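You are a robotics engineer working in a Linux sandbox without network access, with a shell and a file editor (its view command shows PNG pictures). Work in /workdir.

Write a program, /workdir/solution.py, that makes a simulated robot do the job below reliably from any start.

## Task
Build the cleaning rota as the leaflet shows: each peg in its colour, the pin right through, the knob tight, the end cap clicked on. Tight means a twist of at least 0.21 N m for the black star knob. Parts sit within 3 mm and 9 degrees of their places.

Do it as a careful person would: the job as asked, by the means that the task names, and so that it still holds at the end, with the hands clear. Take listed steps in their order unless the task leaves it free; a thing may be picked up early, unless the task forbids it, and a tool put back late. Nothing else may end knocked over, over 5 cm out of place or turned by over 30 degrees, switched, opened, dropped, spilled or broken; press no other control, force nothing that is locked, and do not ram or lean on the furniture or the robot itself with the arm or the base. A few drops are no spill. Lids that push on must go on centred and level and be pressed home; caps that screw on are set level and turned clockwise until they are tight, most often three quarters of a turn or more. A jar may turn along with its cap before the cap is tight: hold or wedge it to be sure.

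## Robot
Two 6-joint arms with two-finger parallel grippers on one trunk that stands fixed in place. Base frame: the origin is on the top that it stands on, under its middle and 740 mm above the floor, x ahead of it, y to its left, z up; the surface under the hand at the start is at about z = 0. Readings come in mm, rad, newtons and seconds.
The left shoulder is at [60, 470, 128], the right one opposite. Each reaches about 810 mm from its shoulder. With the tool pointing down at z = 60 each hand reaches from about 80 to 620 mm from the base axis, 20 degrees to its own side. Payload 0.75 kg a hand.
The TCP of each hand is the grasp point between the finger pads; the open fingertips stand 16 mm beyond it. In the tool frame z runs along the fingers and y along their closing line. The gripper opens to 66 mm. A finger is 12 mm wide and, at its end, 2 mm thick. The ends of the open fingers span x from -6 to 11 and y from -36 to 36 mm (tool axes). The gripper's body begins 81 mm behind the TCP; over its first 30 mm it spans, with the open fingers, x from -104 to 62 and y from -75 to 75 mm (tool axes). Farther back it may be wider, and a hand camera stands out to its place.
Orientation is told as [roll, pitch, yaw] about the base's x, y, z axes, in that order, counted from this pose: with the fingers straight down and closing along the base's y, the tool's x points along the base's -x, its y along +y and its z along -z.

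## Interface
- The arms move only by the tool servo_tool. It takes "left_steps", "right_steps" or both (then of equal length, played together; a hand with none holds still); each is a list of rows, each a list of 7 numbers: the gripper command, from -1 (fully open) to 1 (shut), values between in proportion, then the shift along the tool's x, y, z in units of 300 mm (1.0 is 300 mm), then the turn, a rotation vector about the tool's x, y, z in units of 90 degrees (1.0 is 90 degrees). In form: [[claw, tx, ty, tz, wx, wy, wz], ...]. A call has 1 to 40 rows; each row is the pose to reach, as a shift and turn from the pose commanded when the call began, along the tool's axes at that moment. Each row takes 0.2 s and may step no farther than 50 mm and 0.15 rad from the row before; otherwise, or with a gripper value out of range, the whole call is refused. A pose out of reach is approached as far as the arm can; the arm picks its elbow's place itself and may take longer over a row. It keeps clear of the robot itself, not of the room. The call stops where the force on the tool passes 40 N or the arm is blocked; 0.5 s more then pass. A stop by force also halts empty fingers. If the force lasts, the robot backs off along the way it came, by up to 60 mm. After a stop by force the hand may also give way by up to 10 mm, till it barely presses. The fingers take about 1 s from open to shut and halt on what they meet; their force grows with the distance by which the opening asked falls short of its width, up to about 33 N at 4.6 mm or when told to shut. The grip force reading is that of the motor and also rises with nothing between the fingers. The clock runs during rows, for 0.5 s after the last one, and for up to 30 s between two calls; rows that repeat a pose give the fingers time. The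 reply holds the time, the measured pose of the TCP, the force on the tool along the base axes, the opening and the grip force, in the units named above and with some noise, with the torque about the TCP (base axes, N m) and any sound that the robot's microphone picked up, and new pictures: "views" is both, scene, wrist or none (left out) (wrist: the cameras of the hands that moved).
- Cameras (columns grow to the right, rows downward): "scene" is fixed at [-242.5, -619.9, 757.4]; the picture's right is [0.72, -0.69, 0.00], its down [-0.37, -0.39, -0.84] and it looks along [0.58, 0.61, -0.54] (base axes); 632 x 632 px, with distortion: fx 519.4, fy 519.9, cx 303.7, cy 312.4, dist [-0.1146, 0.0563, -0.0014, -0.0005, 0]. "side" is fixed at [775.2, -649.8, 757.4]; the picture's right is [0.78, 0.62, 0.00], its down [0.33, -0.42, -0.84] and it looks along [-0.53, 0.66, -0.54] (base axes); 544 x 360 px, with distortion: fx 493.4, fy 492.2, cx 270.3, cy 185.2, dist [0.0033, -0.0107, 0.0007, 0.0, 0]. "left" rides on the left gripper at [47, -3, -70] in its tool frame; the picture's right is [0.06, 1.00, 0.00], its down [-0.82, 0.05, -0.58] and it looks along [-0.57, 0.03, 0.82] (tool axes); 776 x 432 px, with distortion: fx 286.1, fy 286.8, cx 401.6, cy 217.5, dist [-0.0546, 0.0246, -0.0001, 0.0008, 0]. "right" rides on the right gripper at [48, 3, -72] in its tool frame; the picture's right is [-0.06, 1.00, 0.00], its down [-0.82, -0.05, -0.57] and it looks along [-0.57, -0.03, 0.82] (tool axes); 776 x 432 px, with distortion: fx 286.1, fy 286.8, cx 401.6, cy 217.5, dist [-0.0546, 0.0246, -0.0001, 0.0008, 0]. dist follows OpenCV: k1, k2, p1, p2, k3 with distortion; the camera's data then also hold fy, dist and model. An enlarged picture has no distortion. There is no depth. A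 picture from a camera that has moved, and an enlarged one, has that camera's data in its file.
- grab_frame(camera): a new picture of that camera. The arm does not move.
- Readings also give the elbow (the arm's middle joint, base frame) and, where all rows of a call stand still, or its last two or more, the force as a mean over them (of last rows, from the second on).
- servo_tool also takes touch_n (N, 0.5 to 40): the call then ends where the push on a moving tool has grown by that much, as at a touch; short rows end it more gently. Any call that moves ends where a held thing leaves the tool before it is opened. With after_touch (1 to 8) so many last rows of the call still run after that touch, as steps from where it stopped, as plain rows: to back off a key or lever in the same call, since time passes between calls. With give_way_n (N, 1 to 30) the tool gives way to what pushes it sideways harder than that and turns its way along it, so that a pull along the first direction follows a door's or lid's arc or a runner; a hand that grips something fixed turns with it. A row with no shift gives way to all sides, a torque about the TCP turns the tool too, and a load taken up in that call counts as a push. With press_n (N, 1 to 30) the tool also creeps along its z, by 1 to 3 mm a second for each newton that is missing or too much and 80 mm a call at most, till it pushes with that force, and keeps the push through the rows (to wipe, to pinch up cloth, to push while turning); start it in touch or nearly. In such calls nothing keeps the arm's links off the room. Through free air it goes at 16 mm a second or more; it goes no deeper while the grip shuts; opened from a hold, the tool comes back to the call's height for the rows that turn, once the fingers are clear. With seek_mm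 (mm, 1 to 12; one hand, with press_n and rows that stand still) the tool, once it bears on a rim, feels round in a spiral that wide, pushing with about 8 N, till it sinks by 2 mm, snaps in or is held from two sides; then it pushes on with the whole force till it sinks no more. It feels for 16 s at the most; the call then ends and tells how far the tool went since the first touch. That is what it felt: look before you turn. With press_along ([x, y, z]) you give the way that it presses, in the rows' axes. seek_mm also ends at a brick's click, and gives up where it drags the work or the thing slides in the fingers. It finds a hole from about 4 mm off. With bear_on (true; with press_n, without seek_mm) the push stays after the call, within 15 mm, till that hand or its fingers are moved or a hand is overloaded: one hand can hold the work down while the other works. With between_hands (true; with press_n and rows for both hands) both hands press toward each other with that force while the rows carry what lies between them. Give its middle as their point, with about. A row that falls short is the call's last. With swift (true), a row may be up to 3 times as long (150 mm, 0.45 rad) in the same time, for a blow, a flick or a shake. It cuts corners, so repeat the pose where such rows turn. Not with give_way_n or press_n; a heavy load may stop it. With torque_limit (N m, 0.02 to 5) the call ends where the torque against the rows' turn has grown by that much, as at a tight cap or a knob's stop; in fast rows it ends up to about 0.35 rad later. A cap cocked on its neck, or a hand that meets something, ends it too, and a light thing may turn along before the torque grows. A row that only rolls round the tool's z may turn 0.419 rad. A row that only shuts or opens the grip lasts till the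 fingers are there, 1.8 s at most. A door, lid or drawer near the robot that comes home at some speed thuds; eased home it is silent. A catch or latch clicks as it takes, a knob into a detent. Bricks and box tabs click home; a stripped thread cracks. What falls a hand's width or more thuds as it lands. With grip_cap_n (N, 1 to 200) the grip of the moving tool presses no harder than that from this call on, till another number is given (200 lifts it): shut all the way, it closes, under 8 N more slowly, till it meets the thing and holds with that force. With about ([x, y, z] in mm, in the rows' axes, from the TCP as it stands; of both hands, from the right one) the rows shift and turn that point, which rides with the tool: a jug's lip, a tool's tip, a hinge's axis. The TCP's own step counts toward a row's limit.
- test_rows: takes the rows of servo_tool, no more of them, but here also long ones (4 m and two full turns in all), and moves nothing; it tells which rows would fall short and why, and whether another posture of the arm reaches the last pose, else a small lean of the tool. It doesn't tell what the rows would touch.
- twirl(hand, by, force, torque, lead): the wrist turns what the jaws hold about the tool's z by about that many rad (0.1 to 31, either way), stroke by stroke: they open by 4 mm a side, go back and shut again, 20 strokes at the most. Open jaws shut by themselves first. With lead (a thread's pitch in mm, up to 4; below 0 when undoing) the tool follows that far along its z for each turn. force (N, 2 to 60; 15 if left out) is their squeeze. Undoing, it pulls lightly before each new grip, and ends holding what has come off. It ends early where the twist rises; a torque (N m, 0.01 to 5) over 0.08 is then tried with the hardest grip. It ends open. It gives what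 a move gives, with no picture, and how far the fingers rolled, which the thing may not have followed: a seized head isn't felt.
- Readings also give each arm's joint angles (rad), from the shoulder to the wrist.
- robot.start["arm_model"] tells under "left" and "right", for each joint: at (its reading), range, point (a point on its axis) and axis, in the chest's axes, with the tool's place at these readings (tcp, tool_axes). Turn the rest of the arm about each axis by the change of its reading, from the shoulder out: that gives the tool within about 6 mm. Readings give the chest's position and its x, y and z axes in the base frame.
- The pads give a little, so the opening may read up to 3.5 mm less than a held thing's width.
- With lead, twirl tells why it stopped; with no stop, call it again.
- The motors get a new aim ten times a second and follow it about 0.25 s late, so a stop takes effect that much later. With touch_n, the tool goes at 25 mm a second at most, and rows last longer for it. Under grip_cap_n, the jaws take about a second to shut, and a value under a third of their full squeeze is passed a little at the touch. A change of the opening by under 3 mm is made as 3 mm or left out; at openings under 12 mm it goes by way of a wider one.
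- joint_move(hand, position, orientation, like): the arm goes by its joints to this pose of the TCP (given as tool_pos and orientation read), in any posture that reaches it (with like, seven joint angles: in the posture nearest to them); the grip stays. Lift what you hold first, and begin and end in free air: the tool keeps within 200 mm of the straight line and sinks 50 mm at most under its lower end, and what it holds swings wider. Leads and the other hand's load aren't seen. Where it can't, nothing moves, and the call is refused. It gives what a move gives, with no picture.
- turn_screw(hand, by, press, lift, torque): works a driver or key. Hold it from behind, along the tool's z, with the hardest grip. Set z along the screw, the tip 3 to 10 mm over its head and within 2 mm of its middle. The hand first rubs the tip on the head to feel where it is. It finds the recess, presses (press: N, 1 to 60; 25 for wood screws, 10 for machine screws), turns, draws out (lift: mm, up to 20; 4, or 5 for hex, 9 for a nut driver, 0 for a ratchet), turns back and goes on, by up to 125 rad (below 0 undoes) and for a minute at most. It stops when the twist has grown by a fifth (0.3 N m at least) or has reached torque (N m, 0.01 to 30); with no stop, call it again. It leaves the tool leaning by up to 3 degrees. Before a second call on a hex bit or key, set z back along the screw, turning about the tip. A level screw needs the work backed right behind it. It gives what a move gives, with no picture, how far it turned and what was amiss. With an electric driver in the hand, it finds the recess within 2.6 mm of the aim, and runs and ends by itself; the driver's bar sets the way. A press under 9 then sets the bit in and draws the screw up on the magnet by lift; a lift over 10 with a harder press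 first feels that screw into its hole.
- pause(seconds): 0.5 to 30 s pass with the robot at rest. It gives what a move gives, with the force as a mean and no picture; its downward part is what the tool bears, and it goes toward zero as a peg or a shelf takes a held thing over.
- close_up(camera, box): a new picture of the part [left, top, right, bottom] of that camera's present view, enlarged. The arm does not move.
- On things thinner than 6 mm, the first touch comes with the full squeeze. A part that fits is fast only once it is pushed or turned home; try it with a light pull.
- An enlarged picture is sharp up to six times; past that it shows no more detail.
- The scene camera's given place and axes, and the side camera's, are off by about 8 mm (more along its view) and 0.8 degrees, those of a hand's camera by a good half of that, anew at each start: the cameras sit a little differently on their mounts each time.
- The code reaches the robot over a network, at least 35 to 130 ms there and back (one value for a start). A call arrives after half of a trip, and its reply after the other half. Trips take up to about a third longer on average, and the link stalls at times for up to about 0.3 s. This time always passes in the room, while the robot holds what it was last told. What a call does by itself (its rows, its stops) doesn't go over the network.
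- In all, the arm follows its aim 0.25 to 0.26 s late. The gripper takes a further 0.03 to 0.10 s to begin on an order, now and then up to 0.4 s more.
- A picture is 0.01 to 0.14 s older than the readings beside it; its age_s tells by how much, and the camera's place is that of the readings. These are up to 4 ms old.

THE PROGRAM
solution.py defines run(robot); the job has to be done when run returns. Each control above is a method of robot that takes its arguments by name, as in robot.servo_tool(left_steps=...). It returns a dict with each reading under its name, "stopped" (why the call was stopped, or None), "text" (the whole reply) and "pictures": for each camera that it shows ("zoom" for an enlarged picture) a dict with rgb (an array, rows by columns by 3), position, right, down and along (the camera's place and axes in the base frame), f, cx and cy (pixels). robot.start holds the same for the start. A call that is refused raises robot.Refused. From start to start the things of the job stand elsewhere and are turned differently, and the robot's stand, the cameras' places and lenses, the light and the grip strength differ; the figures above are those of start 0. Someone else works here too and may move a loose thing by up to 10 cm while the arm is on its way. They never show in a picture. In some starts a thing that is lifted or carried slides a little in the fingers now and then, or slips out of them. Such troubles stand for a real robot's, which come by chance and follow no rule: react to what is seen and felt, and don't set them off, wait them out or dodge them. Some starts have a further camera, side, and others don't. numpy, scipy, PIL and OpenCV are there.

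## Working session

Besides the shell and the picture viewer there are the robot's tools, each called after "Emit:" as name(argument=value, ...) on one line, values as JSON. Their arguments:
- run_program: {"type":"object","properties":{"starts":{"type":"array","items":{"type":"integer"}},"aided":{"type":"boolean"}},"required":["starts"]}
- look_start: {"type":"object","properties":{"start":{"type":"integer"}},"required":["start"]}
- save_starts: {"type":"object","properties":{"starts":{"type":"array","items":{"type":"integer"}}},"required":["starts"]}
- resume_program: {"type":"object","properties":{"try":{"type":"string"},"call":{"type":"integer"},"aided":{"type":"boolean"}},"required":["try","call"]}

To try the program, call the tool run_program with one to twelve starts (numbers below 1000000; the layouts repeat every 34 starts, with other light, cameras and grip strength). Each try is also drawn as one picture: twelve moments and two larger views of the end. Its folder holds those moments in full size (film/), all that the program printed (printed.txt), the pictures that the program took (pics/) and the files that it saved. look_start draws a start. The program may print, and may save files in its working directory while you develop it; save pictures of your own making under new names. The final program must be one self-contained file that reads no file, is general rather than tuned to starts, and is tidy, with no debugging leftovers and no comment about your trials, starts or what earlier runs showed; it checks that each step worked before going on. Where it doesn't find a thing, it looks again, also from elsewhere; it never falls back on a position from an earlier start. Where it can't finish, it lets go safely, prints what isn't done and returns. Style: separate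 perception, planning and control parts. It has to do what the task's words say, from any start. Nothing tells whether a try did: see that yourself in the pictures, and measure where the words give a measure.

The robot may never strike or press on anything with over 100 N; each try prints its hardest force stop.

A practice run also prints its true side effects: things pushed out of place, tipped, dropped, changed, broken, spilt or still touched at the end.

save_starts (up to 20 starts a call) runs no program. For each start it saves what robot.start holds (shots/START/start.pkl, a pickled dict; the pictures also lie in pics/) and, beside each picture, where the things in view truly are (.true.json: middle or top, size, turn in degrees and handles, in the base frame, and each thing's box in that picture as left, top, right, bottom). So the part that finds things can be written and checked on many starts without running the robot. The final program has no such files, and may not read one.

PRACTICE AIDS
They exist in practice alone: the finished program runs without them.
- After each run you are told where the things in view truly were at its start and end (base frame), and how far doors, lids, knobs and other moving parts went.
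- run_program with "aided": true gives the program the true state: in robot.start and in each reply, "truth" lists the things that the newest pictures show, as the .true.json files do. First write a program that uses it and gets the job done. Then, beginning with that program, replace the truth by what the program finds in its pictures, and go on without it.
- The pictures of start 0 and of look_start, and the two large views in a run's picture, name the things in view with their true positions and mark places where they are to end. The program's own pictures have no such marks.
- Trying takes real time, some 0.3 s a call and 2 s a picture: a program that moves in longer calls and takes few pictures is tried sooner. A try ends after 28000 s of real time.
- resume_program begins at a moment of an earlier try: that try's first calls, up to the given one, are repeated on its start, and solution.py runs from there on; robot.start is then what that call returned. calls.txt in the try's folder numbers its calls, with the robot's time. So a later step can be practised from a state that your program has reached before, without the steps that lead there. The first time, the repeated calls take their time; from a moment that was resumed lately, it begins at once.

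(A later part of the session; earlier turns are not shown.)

```bash
cd /workdir; cat src/80_build.py
```

```text
# ======================================================================================
# Control: the job
# ======================================================================================

class Builder:
    """Works through the leaflet with one arm at a time."""

    def __init__(self, robot):
        self.arms = [Arm(robot, side) for side in STATIONS]
        self.hands = [arm.hand for arm in self.arms]
        self.scene = Scene(make_parts(), [arm.chain.shoulder for arm in self.arms])
        self.arm, self.held, self.load = self.arms[1], None, None
        self.surveys, self.calibrated = 0, False

    # ---- moving about

    def use(self, hand):
        if hand is not self.arm.hand:
            self.go(PARKED)
            self.arm = self.arms[self.hands.index(hand)]

    def go(self, goal):
        """Takes the arm round the obstacles to a posture, or to a pose of its tool."""
        arm = self.arm
        body = Body(arm.hand, max(arm.opening, arm.asked_opening), self.scene.obstacles(), self.load)
        route = body.route(arm.angles, goal if goal.ndim == 1 else arm.hand.solve(goal))
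        if route is None:
            raise Setback("there is no free way")
        arm.travel(route)

    def back_off(self):
        """Lifts the hand out of whatever it is at, and off the post if it is near."""
        arm, board = self.arm, self.scene.board.place
        tip = apply(arm.tool, PAD)
        by_post = board is not None and length((tip - board[:3, 3])[:2]) < 90
        rise = (POST_TOP + 35 if by_post else 55) - tip[2]
        if rise > 0:
            arm.slide(rise * UP)

    # ---- looking

    def tour(self, postures):
        """Views from those of the postures that the arm can get to."""
        views, self.arm.asked_opening = [], Arm.WIDE
        for posture in postures:
            with contextlib.suppress(Setback):
                self.go(posture)
                views.append(self.arm.look())
        return views

    def survey(self):
        """Looks over the table with both hands, each time from slightly different places."""
        views, swing = [], (0, 3, -3)[self.surveys % 3]
        self.surveys += 1
        for arm in self.arms[::-1]:
            self.use(arm.hand)
            views += self.tour(station(arm.chain, bearing + swing, *rest) for bearing, *rest in STATIONS[arm.side])
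            arm.hand.table = table_colour([view for view in views if view.hand is arm.hand])
        TRACE("SURVEY", len(views))  # DEV
        if not self.calibrated:
            calibrate(self.hands, views)
            self.scene.find_board(Votes(views))
            calibrate(self.hands, views, self.scene.board.place)
            self.calibrated = True
        votes = Votes(views)
        self.scene.find_board(votes)
        if any(part.built for part in self.scene.parts):
            self.inspect()
        self.scene.take_stock(votes)
        TRACE("found", *["%s %.2f" % (p.name[:3], p.score if p.place is not None else -1) for p in self.scene.parts if not p.built])  # DEV

    def over_post(self, height, roll):
        """Chooses the arm nearest to the post, and gives its posture that points down on it."""
        spot = apply(self.scene.board.place, height * UP)
        self.use(min(self.hands, key=lambda hand: length(hand.chain.shoulder - spot)))
        return above(self.arm.hand, spot, roll)

    def inspect(self):
        """Looks at the rota from three sides. Returns the parts that are no longer in their places."""
        views = self.tour([self.over_post(170, roll) for roll in (-2.0, 0, 2.0)])
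        if not views or not self.scene.track(self.scene.board, views):
            raise Setback("the board is not where it was")
        return self.scene.review(views)

    def glance(self, part):
        """Whether a look from where the hand is shows a part in its place, and no peg gone."""
        scene, views = self.scene, [self.arm.look()]
        if part.is_peg:
            scene.track(scene.named["disc"], views)
        return scene.confirm(part, views) and not any(scene.is_missed(peg, views) for peg in scene.parts if peg.done)

    def sight(self, thing, view, close_up=None):
        """Makes sure of the place of the board or of a built part."""
        screens = [Thing(self.load.shape, view.tool @ self.load.place)] if self.load else []
        if not self.scene.track(thing, [view], screens=screens, close_up=close_up):
            raise Setback(f"the {thing.name} is not where it was")

    def check_load(self, view, close_up=None):
        """Measures how the load sits in the fingers. Returns False if it has slid."""
        if not self.grips(self.held):
            raise Setback("it has slipped in the fingers")
        return track_load(self.load, view, close_up)

    # ---- taking and putting down

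    def grips(self, part):
        return -4 < self.arm.opening - part.width < 2

    def take(self, part, transfer):
        arm, grip = self.arm, transfer.grip
        arm.asked_opening = transfer.opening
        self.go(shifted(part.place @ grip, 45 * UP))
        least = (0.4 if part.shape is PIN else 0.33) * 0.75 ** part.doubts(part.middle)
        if not self.scene.track(part, [arm.look()], least):
            part.refuted += (part.middle,)
            raise Setback("it is not where it was")
        tool = part.place @ grip
        arm.travel(arm.hand.solve(shifted(tool, np.outer([28, 20], UP))))
        for height in (12, 5, 0.3):
            miss = arm.approach(PAD, apply(tool, PAD) + height * UP)
        if miss[2] < -0.8:
            arm.approach(PAD, apply(tool, PAD))
        arm.set_fingers(0)
        held = inverse(arm.tool) @ part.place
        TRACE("  shut", arm.opening, apply(held, apply(grip, PAD)) - PAD, miss)  # DEV
        if not self.grips(part):
            arm.set_fingers(transfer.opening)
            raise Setback("the fingers missed it")
        held[1, 3] -= apply(held, apply(grip, PAD))[1]
        self.held, self.load, part.place, part.handled = part, Thing(part.shape, held), None, True
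        arm.slide(35 * UP)
        self.check_load(arm.look())

    def carry(self, places, drop, rise):
        """Brings the load above the handiest of some places, and returns that place."""
        place = handiest(self.held, self.load.place, places, self.arm.hand, self.scene.obstacles(), drop, rise)
        if place is None:
            raise Setback("it cannot be set down as it is held")
        self.go(shifted(place, rise * UP) @ inverse(self.load.place))
        return place

    def level(self, place, *heights):
        """Turns the load as it is to be at a place, and comes down through some heights above it."""
        self.arm.travel(self.arm.hand.solve(shifted(place, np.outer(heights, UP)) @ inverse(self.load.place)))

    def release(self, place, rise=45):
        self.arm.set_fingers(self.arm.opening + FINGER_ROOM + 1.5)
        self.held.place, self.held, self.load = place, None, None
        self.arm.slide(rise * UP, step=20)

    def put_down(self, places):
        part, place = self.held, self.carry(places, 0, 25)
        track_load(self.load, self.arm.look())
        self.level(place, 22, 16)
        for height in (9, 3, -0.3):
            if self.arm.approach(self.load.place[:3, 3], place[:3, 3] + height * UP)[2] < height - 13:
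                self.scene.clutter.append(Thing(part.shape, place))
                raise Setback("something lies where it was to be put")
        self.release(place)
        if not self.scene.track(part, [self.arm.look()]):
            raise Setback("it did not stay where it was put")

    def free_hand(self):
        """Gets the hand clear, and puts what it still holds on the table."""
        if not self.held and self.arm.asked_opening < self.arm.opening - 3:
            self.arm.set_fingers(self.arm.opening + FINGER_ROOM + 5)
        self.back_off()
        if self.held and self.arm.opening < 2:
            self.held = self.load = None
        if self.held:
            part, obstacles = self.held, self.scene.obstacles()
            places = rests(part, self.hands, obstacles)
            if handiest(part, self.load.place, places, self.arm.hand, obstacles, 0, 25) is None:
                places = rests_as_held(self.load, self.hands, obstacles)
            self.put_down(places)

    # ---- fitting

    def line_up(self, closely):
        """Measures the load and what it goes into, from the same view. Returns False if the load has slid."""
        part, view = self.held, self.arm.look()
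        close_up = self.arm.close_up(view, apply(view.tool, self.load.middle)) if closely else None
        if not self.check_load(view, close_up):
            return False
        for name in dict.fromkeys(("board", *part.guides)):
            self.sight(self.scene.named[name], view, close_up if name == "disc" else None)
        return True

    def steer(self, height, aside=0.0):
        """Brings the load's foot to its lane at some height. Returns what is left to go."""
        part, lane = self.held, shifted(self.scene.lane(self.held, height), aside)
        if part.is_peg or height > part.entry - 4:
            self.arm.glide(lane @ inverse(self.load.place), self.load.place[:3, 3])
        else:
            self.arm.approach(self.load.place[:3, 3], lane[:3, 3])
        miss = (lane - self.arm.tool @ self.load.place)[:3, 3]
        TRACE("  down", height, "%.2f %.2f %.2f" % tuple(miss), self.arm.push)  # DEV
        return miss

    def load_height(self):
        """How far the load is above its built place."""
        return (self.arm.tool @ self.load.place - self.scene.goal(self.held, self.held.host))[2, 3]

    def poise(self, part, aside):
        """Brings the load to just above where it begins to engage. Returns whether it is centred there."""
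        if not self.line_up(closely=False):
            return False
        for height in (12, 9, 6):
            self.steer(part.entry + height)
        if not self.line_up(closely=part.shape is not DISC):
            return False
        misses = (length(self.steer(part.entry + height, aside)[:2]) for height in (3.5, 1.8, 0.9, 0.3))
        return any(miss < 0.6 for miss in itertools.islice(misses, 1, None))

    def lower(self, part, aside):
        """Lowers the load along its lane. Returns False if it is held up. A peg goes in small
        steps, so as not to rub on its hole, since a jolt of the loose disc throws the others out."""
        def held_up():
            return self.load_height() > height + 2 or self.arm.push > free + 14

        free, step = self.arm.push, 2 if part.is_peg else 7
        heights = np.linspace(part.entry - 5.5, part.drop, int((part.entry - 5.5 - part.drop) / step) + 2)
        for height in (part.entry - 1, part.entry - 3, *heights):
            self.steer(height, aside)
            if held_up() and not part.is_peg:
                self.arm.slide(-3 * UP)
                TRACE("  more", self.load_height(), self.arm.push)  # DEV
            if held_up():
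                return self.load_height() < part.drop + (9 if part.shape is PIN else 1.5 if part.shape is PLATE else 3)
        return True

    def insert(self, part):
        arm, scene = self.arm, self.scene
        spun = self.carry(scene.goal(part), part.drop, part.entry + 16)
        self.load.place = self.load.place @ inverse(spun) @ scene.goal(part)
        for attempt in range(8):
            aside = rot(2, 2.4 * attempt)[0] * (attempt > 2)
            if self.poise(part, aside) and self.lower(part, aside):
                break
            arm.slide((part.entry + 18 - self.load_height()) * UP)
            self.level(scene.lane(part, part.entry), 24, 16)
        else:
            raise Setback("it does not go in")
        self.release(scene.goal(part, part.host), max(45, part.entry - part.drop + 15))
        part.built = True
        if not self.glance(part) and self.inspect():
            raise Setback("it is not in its place, or has jolted others out of theirs")

    def twist(self, angle, limit):
        """Takes a new grip on the knob and turns it clockwise. Returns whether the twist reached the limit."""
        arm, knob = self.arm, self.scene.named["knob"]
        if lobes := (arm.angles[5] + ROLL_REACH + 0.15) // LOBE:
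            arm.roll(-lobes * LOBE)
        self.sight(self.scene.board, arm.look())
        for height in (7.5, 5.5, 3.5):
            target = apply(self.scene.goal(knob), height * UP)
            arm.approach(FINGER_END, target)
        arm.set_fingers(0)
        angle = min(angle, ROLL_REACH - arm.angles[5])
        stopped = arm.opening > 21 and arm.roll(angle, THREAD * angle, torque_limit=limit)
        TRACE("  twist", angle, stopped, arm.angles[5] + ROLL_REACH, "%.2f" % arm.reply[arm.side + "_ft_torque"][2], arm.opening, target - apply(arm.tool, FINGER_END), np.array(arm.reply[arm.side + "_ft_force"]), truth("knob"), truth("board"))  # DEV
        arm.ease()
        arm.set_fingers(knob.width + 16)
        arm.slide(8 * UP, FINGER_END)
        return stopped

    def tighten(self, knob):
        """Runs the knob down its thread, pulls it up hard, and tests that it then bears more than the twist asked."""
        posture = self.over_post(POST_TOP + 35, -ROLL_REACH)
        self.arm.asked_opening = knob.width + 16
        self.go(posture)
        for _ in range(14):
            if self.twist(2 * ROLL_REACH, 0.12):
                self.twist(0.6, TIGHT + 0.11)
                if self.twist(0.5, TIGHT + 0.02):
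                    break
        else:
            raise Setback("it does not get tight")
        self.check_down(knob)

    def press(self, part):
        """Presses a part home with the shut fingertips, till it clicks or bears a hard push."""
        posture = self.over_post(POST_TOP + 45, 0)
        arm = self.arm
        arm.asked_opening = 0
        self.go(posture)
        self.sight(self.scene.board, arm.look())
        for height in (30, 12, 6, 2):
            arm.approach(FINGER_TIP, apply(part.place, part.shape.height * UP) + height * UP)
        for _ in range(24):
            if "snap" in arm.sounds or arm.push > 33:
                break
            arm.slide(-1.5 * UP, FINGER_TIP)
            TRACE("  press", apply(arm.tool, FINGER_TIP) - apply(self.scene.goal(part), part.shape.height * UP), np.array(arm.reply[arm.side + "_ft_force"]))  # DEV
        else:
            raise Setback("the fingertips did not meet it")
        arm.ease()
        self.check_down(part)

    def check_down(self, part):
        self.arm.slide(40 * UP)
        self.arm.set_fingers(part.width + 16)
        part.place = self.scene.goal(part)
        if not self.glance(part) or self.scene.rise(part, part.place) > 2.5:
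            raise Setback("it is not right down")

    # ---- the whole job

    def install(self, part):
        for _ in range(5):
            if part.built:
                break
            if part.place is None:
                raise Setback("it is not to be seen")
            transfer = plan_transfer(part, self.scene.goal(part), self.hands, self.scene.obstacles(part))
            if transfer is None:
                raise Setback("the fingers cannot get at it")
            self.use(transfer.hand)
            TRACE(part.name.upper(), self.arm.side, np.degrees(np.arctan2(transfer.grip[2, 0], -transfer.grip[2, 2])), transfer.cost, "relay" * (transfer.rest is not None), STATE(self))  # DEV
            self.take(part, transfer)
            self.arm.sounds = ""
            if transfer.rest is None:
                self.insert(part)
            else:
                self.put_down(transfer.rest)
        else:
            raise Setback("no grip on it suits its place")
        if part.shape is KNOB:
            self.tighten(part)
        if part.shape is CAP or part.shape is PIN and self.scene.rise(part, part.place) > 2.5:
            self.press(part)
        part.done = True

    def next_part(self):
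        """The first part that is not done. The pegs go in so that the disc stays balanced; a troublesome one waits."""
        todo = [part for part in self.scene.parts if not part.done]
        if todo and todo[0].is_peg:
            weight = LOCK / 2 + sum(part.goal for part in self.scene.parts if part.is_peg and part.done)
            return min((part for part in todo if part.is_peg),
                       key=lambda part: (part.setbacks > 1, length((weight + part.goal)[:2])))
        return todo[0] if todo else None

    def build(self):
        """After every setback, frees the hand and takes stock of the table anew."""
        for _ in range(ROUNDS):
            part = self.scene.board
            try:
                self.free_hand()
                self.survey()
                while part := self.next_part():
                    self.install(part)
                    upcoming = self.next_part()
                    if (upcoming is None or part.is_peg and not upcoming.is_peg) and self.inspect():
                        raise Setback("not everything has stayed in its place")
                return
            except Setback as setback:
                print(f"{part.name}: {setback}")
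                TRACE("SETBACK", part.name, setback)  # DEV
                part.setbacks += 1
                if part.setbacks > GIVE_UP:
                    return

    def finish(self):
        for step in (self.free_hand, lambda: self.go(PARKED)):
            with contextlib.suppress(Setback):
                step()
        undone = [part.name for part in self.scene.parts if not part.done]
        print("Not done: " + ", ".join(undone) if undone else "The rota is built.")


def run(robot):
    builder = Builder(robot)
    RESUME(builder)  # DEV
    builder.build()
    builder.finish()
```

```bash
cd /workdir; cat src/60_plan.py src/25_kit.py
```

```text
# ======================================================================================
# Planning
# ======================================================================================

@functools.cache
def gripper_balls():
    """Balls that cover the shut gripper: x, y, z, radius, and the side that they open to."""
    balls = [(-55, 0, -112, 24, 0), (-84, 0, -108, 26, 0), (47, 0, -76, 19, 0), (33, 0, -92, 18, 0)]
    balls += [(x, y, -88, 17, 0) for x in (-21, -4, 12) for y in np.linspace(-66, 66, 9)]
    for piece, spacing in zip(finger_pieces(0), [3, 6, 9, 10, 10, 10] * 2):
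        balls += [(*point, (spacing - 3) / 3, np.sign(point[1])) for point in Solid(piece).skin(spacing)]
    return np.array(balls)


class Body:
    """An arm with its fingers at some opening, and what it holds, among obstacles."""

    def __init__(self, hand, opening, obstacles, load=None):
        self.hand, self.obstacles, balls = hand, obstacles, gripper_balls()
        self.centres = balls[:, :3] + np.outer(balls[:, 4], [0, opening / 2, 0])
        self.radii = balls[:, 3]
        if load is not None:
            skin = apply(load.place, load.shape.skin)
            self.centres, self.radii = np.vstack([self.centres, skin]), np.r_[self.radii, np.zeros(len(skin))]

    def reaches(self, angles):
        chain = self.hand.chain
        return (((angles > chain.low + 0.08) & (angles < chain.high - 0.08)).all(-1)
                & (abs(angles[..., 3]) < 2.0) & (angles[..., 4] > 0.3) & (chain.stretch(angles) < 0.99))

    def gap(self, angles, limit=20.0):
        """For each set of joint angles, the least gap to any obstacle, and the least to the table."""
        chain = self.hand.chain
        elbow, wrist, _, _ = chain.skeleton(angles + self.hand.offset)
        tool = self.hand.tool(angles)
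        links = [np.linspace(*ends, 6, axis=1) for ends in (((chain.shoulder + elbow) / 2, elbow), (elbow, wrist),
                                                            (wrist, tool[:, :3, 3] - 135 * tool[:, :3, 2]))]
        centres = np.hstack([self.centres @ tool[:, :3, :3].transpose(0, 2, 1) + tool[:, None, :3, 3], *links])
        radii = np.r_[self.radii, np.full(18, 40)]
        gaps = [(clearance(self.obstacles, centres[:, some], limit + radii[some].max()) - radii[some]).min(1)
                for some in (radii < 5, radii >= 5)]
        return np.minimum(*gaps), (centres[..., 2] - radii).min(1)

    def strain(self, angles):
        """How awkward each posture is."""
        return (0.1 * (angles[..., 3] / 1.2) ** 2 + 0.1 * (angles[..., 5] / 2.2) ** 4 + 0.03 / angles[..., 4] ** 2
                + 0.3 * ((self.hand.chain.stretch(angles) - 0.9).clip(0) / 0.07) ** 2)

    def rate(self, tools, rise, floor=0.0):
        """The cost of working at each pose and coming to it from above; infinite where that fails."""
        costs, angles = np.full(tools.shape[:-2], np.inf), self.hand.solve(tools)
        raised = self.hand.solve(shifted(tools, rise * UP))
        lean = angle_of(-tools[..., 2, 2])
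        slant = angle_of(tools[..., 2, :3] @ unit(self.hand.mount[:3, 3] - PAD))
        able = self.reaches(angles) & self.reaches(raised) & (abs(raised - angles) < 1).all(-1) & (lean < 1.1)
        lowest = (tools[able][:, 2, :3] @ self.centres.T + tools[able][:, 2, 3:] - self.radii).min(1)
        able[able] = lowest > floor + 0.2
        if able.any():
            gap = self.gap(angles[able], 12.0)[0]
            costs[able] = (self.strain(angles[able]) + 0.5 * lean[able] ** 2 + 2 * (slant[able] - 0.7).clip(0) ** 2
                           + np.where(gap > 0.3, 3 / (1 + gap.clip(0)) ** 1.5, np.inf))
        return costs

    def ladder(self, angles):
        """Postures that lead from this one upward, and then inward to a tucked one."""
        chain, rungs = self.hand.chain, [angles]
        tool = chain.forward(angles)
        inward = unit((chain.shoulder - tool[:3, 3]) * [1, 1, 0]) * (chain.stretch(angles) > 0.6)
        for rise, retreat in ((25, 0), (60, 0), (100, 25), (160, 70)):
            rung = chain.solve(shifted(tool, rise * UP + retreat * inward))
            if self.reaches(rung) and abs(rung - rungs[-1]).max() < 1:
                rungs.append(rung)
        return rungs + [np.r_[angles[0], -0.25, 1.8, 0, 1.6, angles[5]]]

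    def route(self, start, goal):
        """The cheapest joint waypoints from one posture to another, or None if all are blocked."""
        def cost(a, b, pace):
            far = length(np.subtract(*self.hand.chain.forward([a, b])[:, :3, 3])) + 60 * length(b - a)
            gap = np.minimum(*self.gap(np.linspace(a, b, int(far / pace) + 3)[1:], 30.0))
            return far * (1 + 0.03 * ((30 - gap).clip(0) ** 2).mean()) + 1e6 * (gap.min() < pace - 16)

        if not np.isfinite(goal).all():
            return None
        ups, downs = self.ladder(start), self.ladder(goal)
        climbs = [np.cumsum([0] + [cost(a, b, 14) for a, b in zip(rungs, rungs[1:])]) for rungs in (ups, downs)]
        best, route = 1e6, None
        for i, j in sorted(np.ndindex(len(ups), len(downs)), key=sum):
            total = climbs[0][i] + climbs[1][j]
            if total < best and (total := total + cost(ups[i], downs[j], 20)) < best:
                best, route = total, ups[1:i + 1] + downs[j::-1]
        return route


PITCHES = [0] + [sign * angle for angle in (15, 28, 37, 45, 53, 70, 87, 105, 120, 130, 137, 143) for sign in (1, -1)]
FINGER_ROOM = 9.0


@dataclasses.dataclass
class Transfer:
    """One arm takes a part with a grip and brings it to a rest, or else to its place on the board."""
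    hand: HandModel
    grip: np.ndarray
    opening: float
    rest: np.ndarray
    cost: float


def grips_of(part, step, backs):
    """Poses of the tool in the part's frame, and by how much each is drawn back from the full depth.
    Those in a column differ only by the part's symmetry."""
    pitch, back = np.array([(np.radians(angle), back) for angle in PITCHES for back in backs
                            if abs(angle) <= part.pitch]).T
    spots = part.hold + np.outer(5 * (abs(np.cos(pitch)) + abs(np.sin(pitch))), UP)
    upright = rot(2, np.radians(part.yaws or np.arange(0, 360, step)))[:, None] @ TOOL_DOWN
    turns = upright @ rot(1, pitch)
    grips = pose(spots + part.lead * upright[..., 0] - turns @ PAD - back[:, None] * turns[..., 2], turns)
    return (grips.reshape(1, -1, 4, 4), np.tile(back, len(grips))) if part.yaws else (grips, back)


def levelled(part, place):
    """The same place of a round part, spun so that its x axis is level."""
    if part.yaws or abs(place[2, 2]) > 0.98:
        return place
    across = unit(np.cross(UP, place[:3, 2]))
    return pose(place[:3, 3], np.c_[across, np.cross(place[:3, 2], across), place[:3, 2]])


def free_spots(radius, hands, obstacles):
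    """Roomy spots on the table: one near each arm, and some that both can reach."""
    spots = np.mgrid[40:480:15, -200:620:15, 12:13].reshape(3, -1).T.astype(float)
    room = clearance(obstacles, spots, 90.0)
    far = [abs(length((spots - hand.chain.shoulder)[:, :2]) - 380) for hand in hands]
    chosen = []
    for reach in (*far, *[np.max(far, 0)] * 4):
        merit = room - 0.5 * (reach - 120).clip(0) - 1e3 * (room < radius + 5)
        for spot in chosen:
            merit -= 1e3 * (length(spots - spot) < 70)
        if merit.max() > -200:
            chosen.append(spots[merit.argmax()] * [1, 1, 0])
    return chosen


def rests(part, hands, obstacles):
    """Free places on the table where a part can be put down to be taken anew."""
    postures = [posture for tilt, posture in zip(part.tilts, part.postures) if tilt == 0 or 80 < tilt <= part.pitch - 45]
    return [pose(spot, rot(2, yaw)) @ posture
            for spot in free_spots(part.shape.radius, hands, obstacles) for posture in postures
            for yaw in np.radians(np.arange(0, 360, 360 if posture[2, 2] > 0.9 and not part.yaws else 30))]


def rests_as_held(load, hands, obstacles):
    """Places on the table where a load can be let go from a hand that points straight down."""
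    posture = pose(rotation=TOOL_DOWN) @ load.place
    lowest = min(apply(posture, load.shape.corners)[:, 2].min(), -FINGER_END[2] - 1)
    return [pose(spot - lowest * UP) @ posture for spot in free_spots(load.shape.radius, hands, obstacles)]


def cheapest_transfer(part, goal, hands, obstacles, room, step, backs):
    """The first move of the cheapest way to bring a part to its goal, by way of two rests at most."""
    grips, back = grips_of(part, step, backs)
    bodies = [Body(hand, part.width + room, obstacles) for hand in hands]

    def rate(place, rise=45, floor=0.0, every=round(15 / step)):
        return np.array([body.rate(levelled(part, place) @ grips[::every], rise, floor) for body in bodies]) + 0.2 * back

    taking = rate(part.place, floor=min(apply(part.place, part.shape.corners)[:, 2].min(), 1.5), every=1)
    taking += 0.2 * part.setbacks * np.random.default_rng(part.setbacks).random(taking.shape)
    fitting = rate(shifted(goal, part.drop * UP), part.entry - part.drop + 25).min(1)
    if part.is_peg or part.shape is PIN:
        # Seen from straight behind, the head hides how the stem points.
        slant = angle_of(grips[0, :, 2, :3] @ unit(hands[0].mount[:3, 3] - PAD))
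        fitting += 0.5 * np.exp(-(slant / 0.22) ** 2)
    ways = [(fitting, None)]
    if (taking.min(1) + fitting).min() > 1.3:
        places = rests(part, hands, obstacles)
        resting = np.array([rate(place).min(1) for place in places]).reshape(-1, *fitting.shape)
        onward = 1 + (resting + fitting).min((1, 2))
        further = 1 + ((resting[:, None] + resting).min((2, 3)) + onward).min(1, initial=np.inf)
        ways += [(cost + rest, place) for cost, rest, place in zip(resting, np.minimum(onward, further), places)]
    costs = np.array([taking + cost[:, None] for cost, _ in ways])
    way, hand, *grip = np.unravel_index(costs.argmin(), costs.shape)
    return Transfer(hands[hand], inverse(part.place) @ levelled(part, part.place) @ grips[tuple(grip)],
                    part.width + room, ways[way][1], costs.min())


def plan_transfer(part, goal, hands, obstacles):
    """Tries roomy, deep grips first, and tight or shallow ones only for a part that is hard to get at."""
    transfer = cheapest_transfer(part, goal, hands, obstacles, FINGER_ROOM, 15, [0])
    if transfer.cost > 5:
        cramped = cheapest_transfer(part, goal, hands, obstacles, 6.0, 7.5, [0, 1.5, 3])
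        transfer = cramped if cramped.cost + 0.5 < transfer.cost else transfer
    return transfer if np.isfinite(transfer.cost) else None


def handiest(part, held, places, hand, obstacles, drop, rise):
    """Of some places for a held part, and their equals by its symmetry, the one that suits the arm best."""
    spins = pose(rotation=rot(2, np.radians(np.arange(0, 360, 360 if part.yaws else 7.5))))
    places = (np.reshape(places, (-1, 1, 4, 4)) @ spins).reshape(-1, 4, 4)
    body = Body(hand, part.width + FINGER_ROOM, obstacles)
    costs = body.rate(shifted(places, (drop + 2) * UP) @ inverse(held), rise - drop)
    return places[costs.argmin()] if np.isfinite(costs).any() else None


def above(hand, spot, roll):
    """The posture with the tool pointing straight down at a spot, and its last joint at an angle."""
    return np.r_[hand.solve(pose(spot, TOOL_DOWN))[:5], roll]


# Postures from which the hands' cameras cover the table with much overlap: bearing from the shoulder,
# distance, lean outward, lean sideways and roll of the tool (degrees and mm).
STATIONS = {
    "left": [(30, 250, 0, 0, 70), (45, 200, -15, 0, 0), (25, 360, 5, 0, 0), (15, 380, 15, 15, -70),
             (0, 300, -10, -15, 0), (-15, 390, 15, 0, 0), (-20, 240, 0, 0, -80), (-50, 200, -20, 0, 0),
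             (-40, 400, 0, -15, 80), (-45, 500, 25, 0, 0), (-55, 340, -10, 15, 0), (-60, 470, 15, 0, 0),
             (-65, 430, 0, 0, -70), (-85, 300, -15, 0, 0), (-80, 420, 0, 0, 70)],
    "right": [(20, 380, 15, 0, 0), (30, 260, 0, 0, 70), (45, 220, -15, 0, 0), (42, 480, 25, 0, 0),
              (45, 400, 0, 15, -70), (55, 360, -10, -15, 0), (65, 430, 0, 0, 70), (80, 300, -15, 0, 0),
              (81, 400, 0, 0, -70)]}
PARKED = np.array([0, -0.3, 1.75, 0, 1.7, 0])
ROLL_REACH = 3.5 * LOBE
GIVE_UP = 5
ROUNDS = 16
ROUNDS = 5  # DEV


def station(chain, bearing, distance, *turns):
    bearing, lean, sideways, roll = np.radians([bearing, *turns])
    return chain.solve(pose(chain.shoulder * [1, 1, 0] + rot(2, bearing) @ [distance, 0, 255],
                            rot(2, bearing) @ rot(1, -lean) @ rot(0, sideways) @ rot(2, roll) @ TOOL_DOWN))


SEATS = {"rack": RACK_HOLES, "stand": [8 * UP], "block": [5.5 * UP]}
TIGHT = 0.21            # N m
THREAD = 0.2            # mm that the knob sinks per rad
LOBE = np.pi / 4        # from one grip on the star knob to the next


@dataclasses.dataclass(eq=False)
class Part(Thing):
    name: str
    shape: Shape
    tilts: tuple = (0,)                 # attitudes that it may be found in, in degrees from upright
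    holder: str = None                  # the holder that is made for it
    goal: tuple = (0, 0, 0)             # its built place, on the board
    entry: float = 0.0                  # how far above that place it begins to engage
    drop: float = 0.0                   # how far above that place it is let go
    guides: tuple = ("board",)          # what takes it, and what else it passes through
    width: float = 0.0                  # between the fingers
    hold: tuple = (0, 0, 0)             # the lowest point that the fingertips reach
    lead: float = 0.0                   # how far from there, toward the hand's camera, it is taken
    pitch: int = 30                     # by how many degrees the fingers may point off its axis
    yaws: tuple = ()                    # the closing directions that suit it, unless it is round
    play: tuple = (0.7, 0.7, 1.5, 1.5, 1.5, 1.5)    # how it may shift and turn (degrees) once it is built
    match: float = 0.25                 # the least score of a fit that shows it in its built place
    place: np.ndarray = None
    handled: bool = False               # it has been picked up
    built: bool = False                 # it sits on the board
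    done: bool = False                  # and is fastened, if it has to be
    setbacks: int = 0
    refuted: tuple = ()                 # spots where a closer look did not show it

    @property
    def postures(self):
        return [self.shape.resting(tilt) for tilt in self.tilts]

    @property
    def is_peg(self):
        return self.holder == "rack"

    @property
    def host(self):
        return self.guides[0]

    @property
    def captive(self):
        """Whether it goes in too deep to be jolted out again."""
        return self.entry > 20

    def doubts(self, spot):
        return sum(length(spot - refuted) < 12 for refuted in self.refuted)


def make_parts():
    """The parts in the leaflet's order."""
    pegs = [Part(paint + " peg", PEGS[paint], (0, 90, 180), "rack", ring + 22 * UP, entry=16, drop=0.8,
                 guides=("disc",), width=21, hold=21 * UP, pitch=180) for paint, ring in zip(COLOURS, RINGS)]
    return [
        Part("spacer", SPACER, goal=18 * UP, entry=92, drop=14, width=32, hold=1.2 * UP, match=0.15),
        Part("disc", DISC, goal=26 * UP, entry=84, drop=1, width=29, hold=14 * UP, pitch=15,
             yaws=tuple(np.arange(22.5, 360, 45)), play=(0.8, 0.8, 0.7, 0.2, 0.2, 2.5), match=0.4),
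        Part("pointer", POINTER, goal=54 * UP, entry=56, drop=0.3, width=22, hold=(0, -16, 1.2), yaws=(90, -90),
             play=(0.6, 0.6, 1, 3.5, 1.5, 3.5)),
        Part("pin", PIN, (84.5, 180, 38, 60), "block", LOCK + 19 * UP, entry=43, drop=6,
             guides=("board", "disc", "pointer"), width=16, hold=44.5 * UP, pitch=137),
        *pegs,
        Part("collar", COLLAR, (0, 90), goal=62 * UP, entry=48, drop=4, width=19, hold=4 * UP, pitch=137),
        Part("knob", KNOB, (0, 90), goal=82 * UP, entry=28, drop=8, width=29, hold=2.5 * UP, pitch=60,
             play=(0.5, 0.5, 3, 1, 1, 0)),
        Part("cap", CAP, (0, 90, 180), goal=101.5 * UP, entry=8.5, drop=1.5, width=16, hold=2 * UP, pitch=143),
        Part("plate", PLATE, (0, 90), "stand", SLOT, entry=SLOT_DEPTH, drop=1,
             width=6, hold=27 * UP, lead=14, pitch=45, yaws=(0, 180))]
```

```bash
cd /workdir; cat src/50_scene.py src/10_geometry.py
```

```text
class Scene:
    """What is known of the things on the table."""

    def __init__(self, parts, shoulders):
        self.board, self.parts = Part("board", BOARD, play=(1.5, 1.5, 0.7, 0.1, 0.1, 1), match=0.48), parts
        self.named = {thing.name: thing for thing in [self.board, *parts]}
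        self.holders = [Part("rack", RACK), Part("stand", STAND), Part("block", BLOCK)]
        self.trunk = [Thing(Shape([lathed([(48, 0), (48, 70)]), lathed([(32, 0), (32, 900)])]))]
        self.trunk += [Thing(Shape([lathed([(108, 0), (108, 25)], None, at)])) for at in shoulders]
        self.clutter, self.foreign = [], np.zeros(Votes.SIZE[:2], bool)
        self.forget()

    def forget(self):
        """Drops what was known of everything but the board and what is built on it."""
        self.fixed, self.bare, self.tidy = self.trunk[:], np.zeros(Votes.SIZE[:2]), np.ones(Votes.SIZE[:2])
        for thing in self.holders + self.parts:
            if not thing.built:
                thing.place = None

    def things(self, *left_out):
        return [thing for thing in [self.board, *self.holders, *self.parts, *self.fixed]
                if thing.place is not None and thing not in left_out]

    def obstacles(self, *left_out):
        return self.things(*left_out) + self.clutter

    def goal(self, part, host="board"):
        """The built place of a part, reckoned from the board or from another part."""
        return self.named[host].place @ pose(np.subtract(part.goal, self.named[host].goal))

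    def lane(self, part, height):
        """The pose that a part has to have at some height above its built place."""
        if part.shape is PIN:
            return self.pin_lane(part, height)
        if part.is_peg:
            return self.peg_lane(part, height)
        # A pointer that is let go snug against the post does not droop.
        snug = 1.4 * unit(LOCK) * (part.shape is POINTER and height < 3)
        return self.goal(part, part.host) @ pose(height * UP + snug)

    def pin_lane(self, pin, height):
        """The pin leans with a drooping pointer, which would otherwise clamp it, and on its way
        down it draws the holes of the pointer, the disc and the socket into line."""
        socket, disc, pointer = (inverse(self.board.place) @ self.named[name].place @ pose(LOCK + 4 * UP)
                                 for name in pin.guides)
        bearing = np.interp(height, [8, 14, 23, 30], [heading(hole[:3, 3]) for hole in (socket, disc, disc, pointer)])
        lean, z = np.clip(pointer[2, 1] - 0.12, 0, 0.045), pin.goal[2] + height
        radius = length(pointer[:2, 3]) + lean * (z - pointer[2, 3])
        return self.board.place @ pose(rot(2, bearing) @ [radius, 0, z], rot(0, lean))

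    def peg_lane(self, peg, height):
        """On its way down, a peg turns the disc back if that has crept round within the play of the pin."""
        disc = self.named["disc"]
        skew = (inverse(self.board.place) @ disc.place)[1, 0]
        back = (skew + 0.005 * np.sign(skew)) * (abs(skew) > 0.022) * np.interp(height, [2, 12], [1, 0])
        return disc.place @ pose(rot(2, -back) @ (peg.goal - disc.goal) + height * UP)

    def rise(self, part, place):
        """By how much, at most, a part at this place stands above its built place."""
        off = inverse(self.goal(part, part.host)) @ place
        return (apply(off, part.shape.corners) - part.shape.corners)[:, 2].max()

    def is_home(self, part, place):
        """Whether a part at this place sits in or on what takes it."""
        off = inverse(self.goal(part, part.host)) @ place
        *aside, above = apply(off, part.shape.middle) - part.shape.middle
        return (np.hypot(*aside) < 3 + 4 * part.captive and above > -4 and off[2, 2] > 0.95
                and self.rise(part, place) < (16 if part.captive else 4.5 if part.shape is CAP else 3)
                and (not part.yaws or abs(off[0, 0]) > 0.95))

    def is_missed(self, part, views):
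        """Whether the views show the empty hole of a peg, whose ring alone looks much like the peg."""
        if not part.is_peg:
            return False
        hole = Thing(PEG_HOLE, self.goal(part, "disc"))
        fit = Fit(PEG_HOLE, hole.place, views, [0.5, 0.5, 0, 0, 0, 0],
                  screens=neighbours(hole, self.things(part, self.named["disc"]))).refine()
        if fit.score > 0.5: TRACE("  hole", part.name, fit)  # DEV
        return fit.seen > 0.5 and fit.score > 0.56

    def move(self, thing, place):
        for part in self.parts:
            if part.built and thing.name in ("board", part.host):
                part.place = place @ inverse(thing.place) @ part.place
        thing.place = place

    def track(self, thing, views, least=None, screens=(), close_up=None):
        """Corrects the place of a thing from new views, unless it is hidden in them.
        Returns False if they show that it is not there."""
        screens = [*screens, *neighbours(thing, self.things(thing))]
        if thing.built or thing is self.board:
            spread, frame, wider = np.array(thing.play), thing.place, 3
        else:
            turn = 3 if thing.yaws or abs(thing.place[2, 2]) < 0.9 else 0
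            spread, frame, wider = np.array([2, 2, 0.2, 0, 0, turn]), None, [3, 3, 1, 0, 0, 3]
        near, far = (Fit(thing.shape, thing.place, views, spread * scale, frame, screens).search().refine()
                     for scale in (1, wider))
        fit = far if far.score > near.score + 0.08 and far.seen > 0.5 * near.seen else near
        TRACE("  track", thing.name, "FAR" * (fit is far), fit, fit.twist * fit.spread * [1, 1, 1, 57, 57, 57])  # DEV
        if fit.seen > 0.05 and fit.score > (least or thing.match):
            self.move(thing, (fit.refine(close_up) if close_up else fit).place)
            if close_up: TRACE("   zoom", fit, fit.twist * fit.spread * [1, 1, 1, 57, 57, 57])  # DEV
            return True
        return fit.seen < 0.1

    def confirm(self, part, views):
        """Whether the views show a part in its built place."""
        return not self.is_missed(part, views) and self.track(part, views) and self.is_home(part, part.place)

    def review(self, views):
        """Follows the built parts, and takes back those that have not stayed in their places. Returns these."""
        astray = [part for part in self.parts
                  if part.built and not self.confirm(part, views) and not (part.captive and part.done)]
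        for part in astray:
            part.built = part.done = False
        return astray

    def grounds(self, part, others):
        """Maps of the height of what a part may rest on, each with how likely that is."""
        table, tops = self.bare.copy(), np.full_like(self.bare, np.nan)
        for thing in others:
            if thing.shape in (BOARD, DISC, RACK):
                corners = apply(thing.place, thing.shape.solids[0].corners)
                tops[Votes.footprint([corners])] = corners[:, 2].max()
        table[tops > 0] = np.nan
        return [(table, 1.0), (tops, 0.7)] if part in self.parts else [(table, 1.0)]

    def seats(self, part, views):
        """The places that holders and the board have for a part."""
        seats = [holder.place @ pose(seat) for holder in self.holders
                 if holder.place is not None and holder.name == part.holder for seat in SEATS[holder.name]]
        if part.handled and self.named[part.host].place is not None and not self.is_missed(part, views):
            seats += [shifted(self.goal(part, part.host), height * UP) for height in ((0, 9) if part.is_peg else (0,))]
        return seats

    def is_decoy(self, part, place):
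        """Whether what looks like a part at this place is known to be something else."""
        if part.handled and Votes.read(self.foreign, apply(place, part.shape.middle)):
            return True
        return (part.is_peg and self.named["disc"].place is not None and abs(place[2, 2]) > 0.9
                and length((place - self.goal(part, "disc"))[:2, 3]) < 20)

    def sightings(self, part, votes, others):
        """Fits of the part at its likeliest places."""
        top, guesses, fits = part.shape.solids[-1], [], []
        for (ground, odds), posture in itertools.product(self.grounds(part, others), part.postures):
            vacant = [(merit, place) for merit, place in votes.guesses(part.shape, posture, ground)
                      if is_vacant(Thing(part.shape, place), others) and not self.is_decoy(part, place)]
            guesses += [(odds * merit * 0.85 ** rank, odds, place) for rank, (merit, place) in enumerate(vacant)]
        guesses.sort(key=lambda guess: -guess[0])
        guesses = [guess[1:] for guess in guesses[:8] if guess[0] > 0.45 * guesses[0][0]]
        guesses += [(1.25, place) for place in self.seats(part, votes.views)
                    if not part.is_peg or votes.read(votes.share(top.paint), apply(place, top.corners.mean(0))) > 0.1]
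        if part.place is not None:
            guesses.append((1.0, part.place))
        for odds, place in guesses:
            screens, turn = neighbours(Thing(part.shape, place), others), 250 / part.shape.radius
            fit = Fit(part.shape, place, votes.views, [2.5, 2.5, 0.4, 0, 0, turn], screens=screens).search(200).refine()
            if part.handled:
                askew = Fit(part.shape, fit.place, votes.views, [3, 3, 3, turn, turn, turn], screens=screens)
                fit = askew if askew.search().refine().score > fit.score + 0.06 else fit
            middle = apply(fit.place, part.shape.middle)
            if 0.3 < place[2, 2] < 0.95 and clearance(set(others) - set(self.fixed), apply(place, top.corners)).min() > 6:
                odds /= 2       # it would lean on nothing
            fit.score *= odds * min(votes.read(self.tidy, middle) / 0.85, 1) * 0.6 ** part.doubts(middle)
            fits.append(fit)
        return fits

    def find(self, parts, votes, least):
        """Gives each place to the part that matches it best."""
        fits = [(part, fit) for part in parts for fit in self.sightings(part, votes, self.things())]
        self.fits = fits  # DEV
        for part, fit in sorted(fits, key=lambda pair: -pair[1].score):
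            home = part.handled and self.is_home(part, fit.place)
            if part.place is None and fit.score > least and (home or is_vacant(fit, self.things())):
                part.place, part.built = fit.place, home
                part.score = fit.score  # DEV

    def find_board(self, votes):
        fits = [fit for fit in self.sightings(self.board, votes, self.fixed) if fit.score > 0.3]
        if not fits:
            raise Setback("the board is not to be seen")
        # Only the socket tells the quarter turns of the sheet apart, until the disc hides it.
        places = max(fits, key=lambda fit: fit.score).place @ pose(rotation=rot(2, np.arange(4) * np.pi / 2))
        if self.named["disc"].handled:
            merits = places[:, :3, 0] @ self.board.place[:3, 0]
        else:
            merits = [sum(votes.read(votes.share("red"), spot) for spot in apply(place, circle(6, 24, LOCK)))
                      for place in places]
        self.move(self.board, places[np.argmax(merits)])

    def take_stock(self, votes):
        """Finds all that is not built yet, and whatever else stands on the table."""
        rack, stand, block = self.holders
        loose = [part for part in self.parts if not part.built]
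        self.forget()
        self.find([rack] + [part for part in loose if part.shape is DISC], votes, 0.3)
        self.map_leaflets(votes)
        stand.shape = STAND_WITH_PLATE
        self.find([stand], votes, 0.25)
        stand.shape = STAND
        self.find([block], votes, 0.3)
        self.bare[ndimage.binary_dilation(self.covered(votes, 36), iterations=2)] = np.nan
        self.tidy = ndimage.uniform_filter(1.0 * ((votes.share("table")[..., 0] > 0.15) | self.footprints(6)), 25)
        self.find([part for part in loose if part.shape is not DISC], votes, 0.2)
        self.map_clutter(votes)
        plate = self.named["plate"]
        if plate in loose and plate.place is not None and plate.place[0, 1] < 0:
            plate.place = plate.place @ pose(rotation=rot(2, np.pi))

    def footprints(self, margin):
        covered = Votes.footprint([apply(thing.place, thing.shape.corners) for thing in self.things()])
        return ndimage.binary_dilation(covered, np.ones((3, 3)), int(margin / Votes.CELL[0]))

    def covered(self, votes, width):
        """Where unknown things of at least this width hide the table."""
        cells = int(width / Votes.CELL[0])
        return ndimage.binary_opening((votes.heights() > 0) & ~self.footprints(6), np.ones((cells, cells)))

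    def map_leaflets(self, votes):
        """Whatever covers the table broadly up to its far edge is taken as a sheet leaning away."""
        broad = self.covered(votes, 51)
        spots = votes.spots(0)
        far = spots[:, 0, 0] < 660
        behind = np.cumprod(broad[far][::-1], 0)[::-1]
        patches, count = ndimage.label(behind * ~behind[spots[far, 0, 0] < 430].any(0))
        for patch in range(1, count + 1):
            foot = rim_of(spots[far][patches == patch], 2)
            self.fixed.append(Thing(Shape([Solid(np.vstack([foot, foot + [173, 0, 300]]))])))
        self.bare[Votes.footprint([thing.shape.corners for thing in self.fixed])] = np.nan

    def map_clutter(self, votes):
        heights, spots = votes.heights(), votes.spots(0)
        patches = ndimage.label(ndimage.binary_opening((heights > 6) & ~self.footprints(6), np.ones((3, 3))))[0]
        strange = np.isin(patches, patches[~self.footprints(21)]) & (patches > 0) & (spots[..., 0] > 0)
        if not any(part.handled for part in self.parts):
            self.foreign = ndimage.binary_dilation(strange, iterations=2)
        tiles = (patches * 1e4 + spots[..., :2] // 120 @ [100, 1])[strange]
        self.clutter = [Thing(Shape([prism(rim_of(spots[strange][tiles == tile], 2),
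                                           np.percentile(heights[strange][tiles == tile], 80))]))
                        for tile in np.unique(tiles)]


def rim_of(spots, margin):
    """A coarse convex outline round some spots on the table."""
    grown = (spots[:, None] + oblong(-margin, margin, -margin, margin, 0)).reshape(-1, 3)
    rim = cv2.approxPolyDP(cv2.convexHull(grown[:, :2].astype(np.float32)), 1.5, True)[:, 0]
    return np.c_[rim, np.zeros(len(rim))]


def is_vacant(thing, others):
    return clearance(others, apply(thing.place, thing.shape.solids[-1].corners.mean(0)), 5.0) > 2.5


def neighbours(thing, others):
    return [other for other in others
            if length(other.middle - thing.middle) < other.shape.radius + thing.shape.radius + 85]


def track_load(load, view, close_up=None):
    """Corrects where a held thing sits in the tool's frame. Returns False if it has clearly slid."""
    def fit(spread):
        return Fit(load.shape, view.tool @ load.place, [view], spread, view.tool @ pose(PAD), lenient=True)

    steady = fit([0.7, 0.3, 0.6, 0.5, 1.2, 0.5]).refine()
    slid = fit([3, 0.3, 3, 0.5, 8, 4 if load.shape is DISC else 0.5]).search().refine()
    best = slid if slid.score > steady.score + 0.1 + 0.005 * slid.twist @ slid.twist else steady
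    TRACE("  held", steady, steady.twist * steady.spread * [1, 1, 1, 57, 57, 57], "SLID" if best is slid else "or", slid, slid.twist * slid.spread * [1, 1, 1, 57, 57, 57])  # DEV
    if close_up: TRACE("   zoom", copy.copy(best).refine(close_up), (copy.copy(best).refine(close_up).twist - best.twist) * best.spread * [1, 1, 1, 57, 57, 57])  # DEV
    load.place = inverse(view.tool) @ (best.refine(close_up) if close_up else best).place
    return best is steady
# ======================================================================================
# Geometry and kinematics (lengths in mm, angles in rad, poses as 4 x 4 matrices)
# ======================================================================================

UP = np.array([0.0, 0.0, 1.0])
TOOL_DOWN = np.diag([-1.0, 1.0, -1.0])


def unit(v):
    v = np.asarray(v, float)
    return v / np.maximum(length(v)[..., None], 1e-12)


def length(v):
    return np.sqrt(np.einsum("...i,...i", v, v))


def wrap(angle):
    return (angle + np.pi) % (2 * np.pi) - np.pi


def heading(v):
    return np.arctan2(v[..., 1], v[..., 0])


def rot(axis, angle):
    """Rotation matrices about a coordinate axis (0, 1 or 2)."""
    angle = np.asarray(angle, float)
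    i, j = (axis + 1) % 3, (axis + 2) % 3
    m = np.zeros(angle.shape + (3, 3))
    m[..., axis, axis] = 1
    m[..., i, i] = m[..., j, j] = np.cos(angle)
    m[..., j, i] = np.sin(angle)
    m[..., i, j] = -m[..., j, i]
    return m


def rot_of(vector):
    return cv2.Rodrigues(np.asarray(vector, float))[0]


def vector_of(rotation):
    return Rotation.from_matrix(rotation).as_rotvec()


def angle_of(cosine):
    return np.arccos(np.clip(cosine, -1, 1))


def pose(position=(0, 0, 0), rotation=np.eye(3)):
    position, rotation = np.asarray(position, float), np.asarray(rotation, float)
    m = np.zeros(np.broadcast_shapes(position.shape[:-1], rotation.shape[:-2]) + (4, 4))
    m[..., :3, :3], m[..., :3, 3], m[..., 3, 3] = rotation, position, 1
    return m


def inverse(p):
    back = np.swapaxes(p[..., :3, :3], -1, -2)
    return pose(-(back @ p[..., :3, 3:])[..., 0], back)


def trued(p):
    """The pose without the rounding errors that pile up in products."""
    return pose(p[:3, 3], rot_of(vector_of(p[:3, :3])))


def apply(p, points):
    return np.asarray(points, float) @ p[:3, :3].T + p[:3, 3]


def shifted(p, shift):
    return pose(p[..., :3, 3] + shift, p[..., :3, :3])


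def turned(p, rotation, about):
    """Pose p after a rotation about a point, both given in p's parent frame."""
    return pose(about - rotation @ about, rotation) @ p


class Chain:
    """Closed-form kinematics of one arm: waist, shoulder, elbow and a spherical wrist."""

    JOINTS = [0, 1, 3, 4, 5, 6]

    def __init__(self, model, chest):
        at, limits, point, axis = (np.array(model[key])[self.JOINTS]
                                   for key in ("at", "range", "point", "axis"))
        upper, fore, hand = point[2] - point[1], point[4] - point[2], model["tcp"] - point[4]
        self.sign = np.sign([axis[0, 2], 1, 1, axis[3] @ fore, 1, axis[5] @ hand])
        self.low, self.high = np.sort(limits * self.sign[:, None]).T
        self.shoulder = point[1] + np.round(chest)
        self.upper, self.fore, self.hand = length(upper), length(fore), length(hand)
        self.bend = np.arctan2(upper @ np.cross(axis[1], UP), upper[2]) - at[1]

    def skeleton(self, q):
        """Elbow, wrist, the six joint axes and the tool's pose."""
        q = np.moveaxis(np.asarray(q, float), -1, 0)
        waist = rot(2, q[0])
        elbow = self.shoulder + self.upper * (waist @ rot(1, q[1] + self.bend))[..., 2]
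        fore = waist @ rot(1, q[1] + q[2] - np.pi / 2) @ rot(0, q[3])
        wrist = elbow + self.fore * fore[..., 0]
        tool = fore @ rot(1, q[4] + np.pi / 2) @ rot(2, q[5])
        axes = np.stack([waist[..., 2], waist[..., 1], waist[..., 1],
                         fore[..., 0], fore[..., 1], tool[..., 2]], -2)
        return elbow, wrist, axes, pose(wrist + self.hand * tool[..., 2], tool)

    def forward(self, q):
        return self.skeleton(q)[3]

    def stretch(self, q):
        """The distance from shoulder to wrist, as a share of the greatest."""
        return abs(self.upper + self.fore * np.exp(1j * (q[..., 2] - self.bend))) / (self.upper + self.fore)

    def jacobian(self, q, point=(0, 0, 0)):
        """Shift of a point of the tool (rows 0-2) and turn of the tool (rows 3-5) per joint."""
        elbow, wrist, axes, tool = self.skeleton(q)
        pivots = np.array([self.shoulder, self.shoulder, elbow, wrist, wrist, wrist])
        return np.vstack([np.cross(axes, apply(tool, point) - pivots).T, axes.T])

    def load(self, q):
        """Rough torque of the arm's own weight about each joint, in N m."""
        elbow, wrist, axes, tool = self.skeleton(q)
        hand = wrist + 100 * tool[..., :3, 2] - 15 * tool[..., :3, 0]
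        at_wrist = 0.96 * (hand - wrist)
        at_elbow = at_wrist + 1.42 * (wrist - elbow)
        at_shoulder = at_elbow + 2.25 * (elbow - self.shoulder)
        moments = np.stack([at_shoulder] * 2 + [at_elbow] + [at_wrist] * 3, -2)
        return 9.81e-3 * (np.cross(moments, -UP) * axes).sum(-1)

    def solve(self, tool):
        """Joint angles with the elbow up and the wrist bent forward; NaN where out of reach."""
        reach = tool[..., :3, 3] - self.hand * tool[..., :3, 2] - self.shoulder
        far = length(reach)
        with np.errstate(invalid="ignore"):
            lift = np.arccos((self.upper ** 2 + far ** 2 - self.fore ** 2) / (2 * self.upper * far))
            drop = np.arccos((self.fore ** 2 + far ** 2 - self.upper ** 2) / (2 * self.fore * far))
        waist, slope = heading(reach), np.arccos(reach[..., 2] / far)
        fore = rot(2, waist) @ rot(1, slope + drop - np.pi / 2)
        m = np.swapaxes(fore, -1, -2) @ tool[..., :3, :3]
        shoulder = slope - lift - self.bend
        return np.stack([waist, shoulder, slope + drop - shoulder,
                         np.arctan2(m[..., 1, 2], -m[..., 2, 2]),
                         angle_of(m[..., 0, 2]),
                         np.arctan2(m[..., 0, 1], -m[..., 0, 0])], -1)

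    def read(self, angles, position, orientation):
        """Joint angles, sharpened with the tool's pose, which is reported more finely."""
        q = np.array(angles)[self.JOINTS] * self.sign
        tool = self.forward(q)
        rotation = Rotation.from_euler("xyz", orientation).as_matrix() @ TOOL_DOWN
        miss = np.r_[position - tool[:3, 3], vector_of(rotation @ tool[:3, :3].T), np.zeros(6)]
        noise = np.repeat([0.12, 7e-4, 6e-4, 6e-4], 3)
        rows = np.vstack([self.jacobian(q), np.eye(6)]) / noise[:, None]
        return q + np.linalg.lstsq(rows, miss / noise, rcond=None)[0]
```

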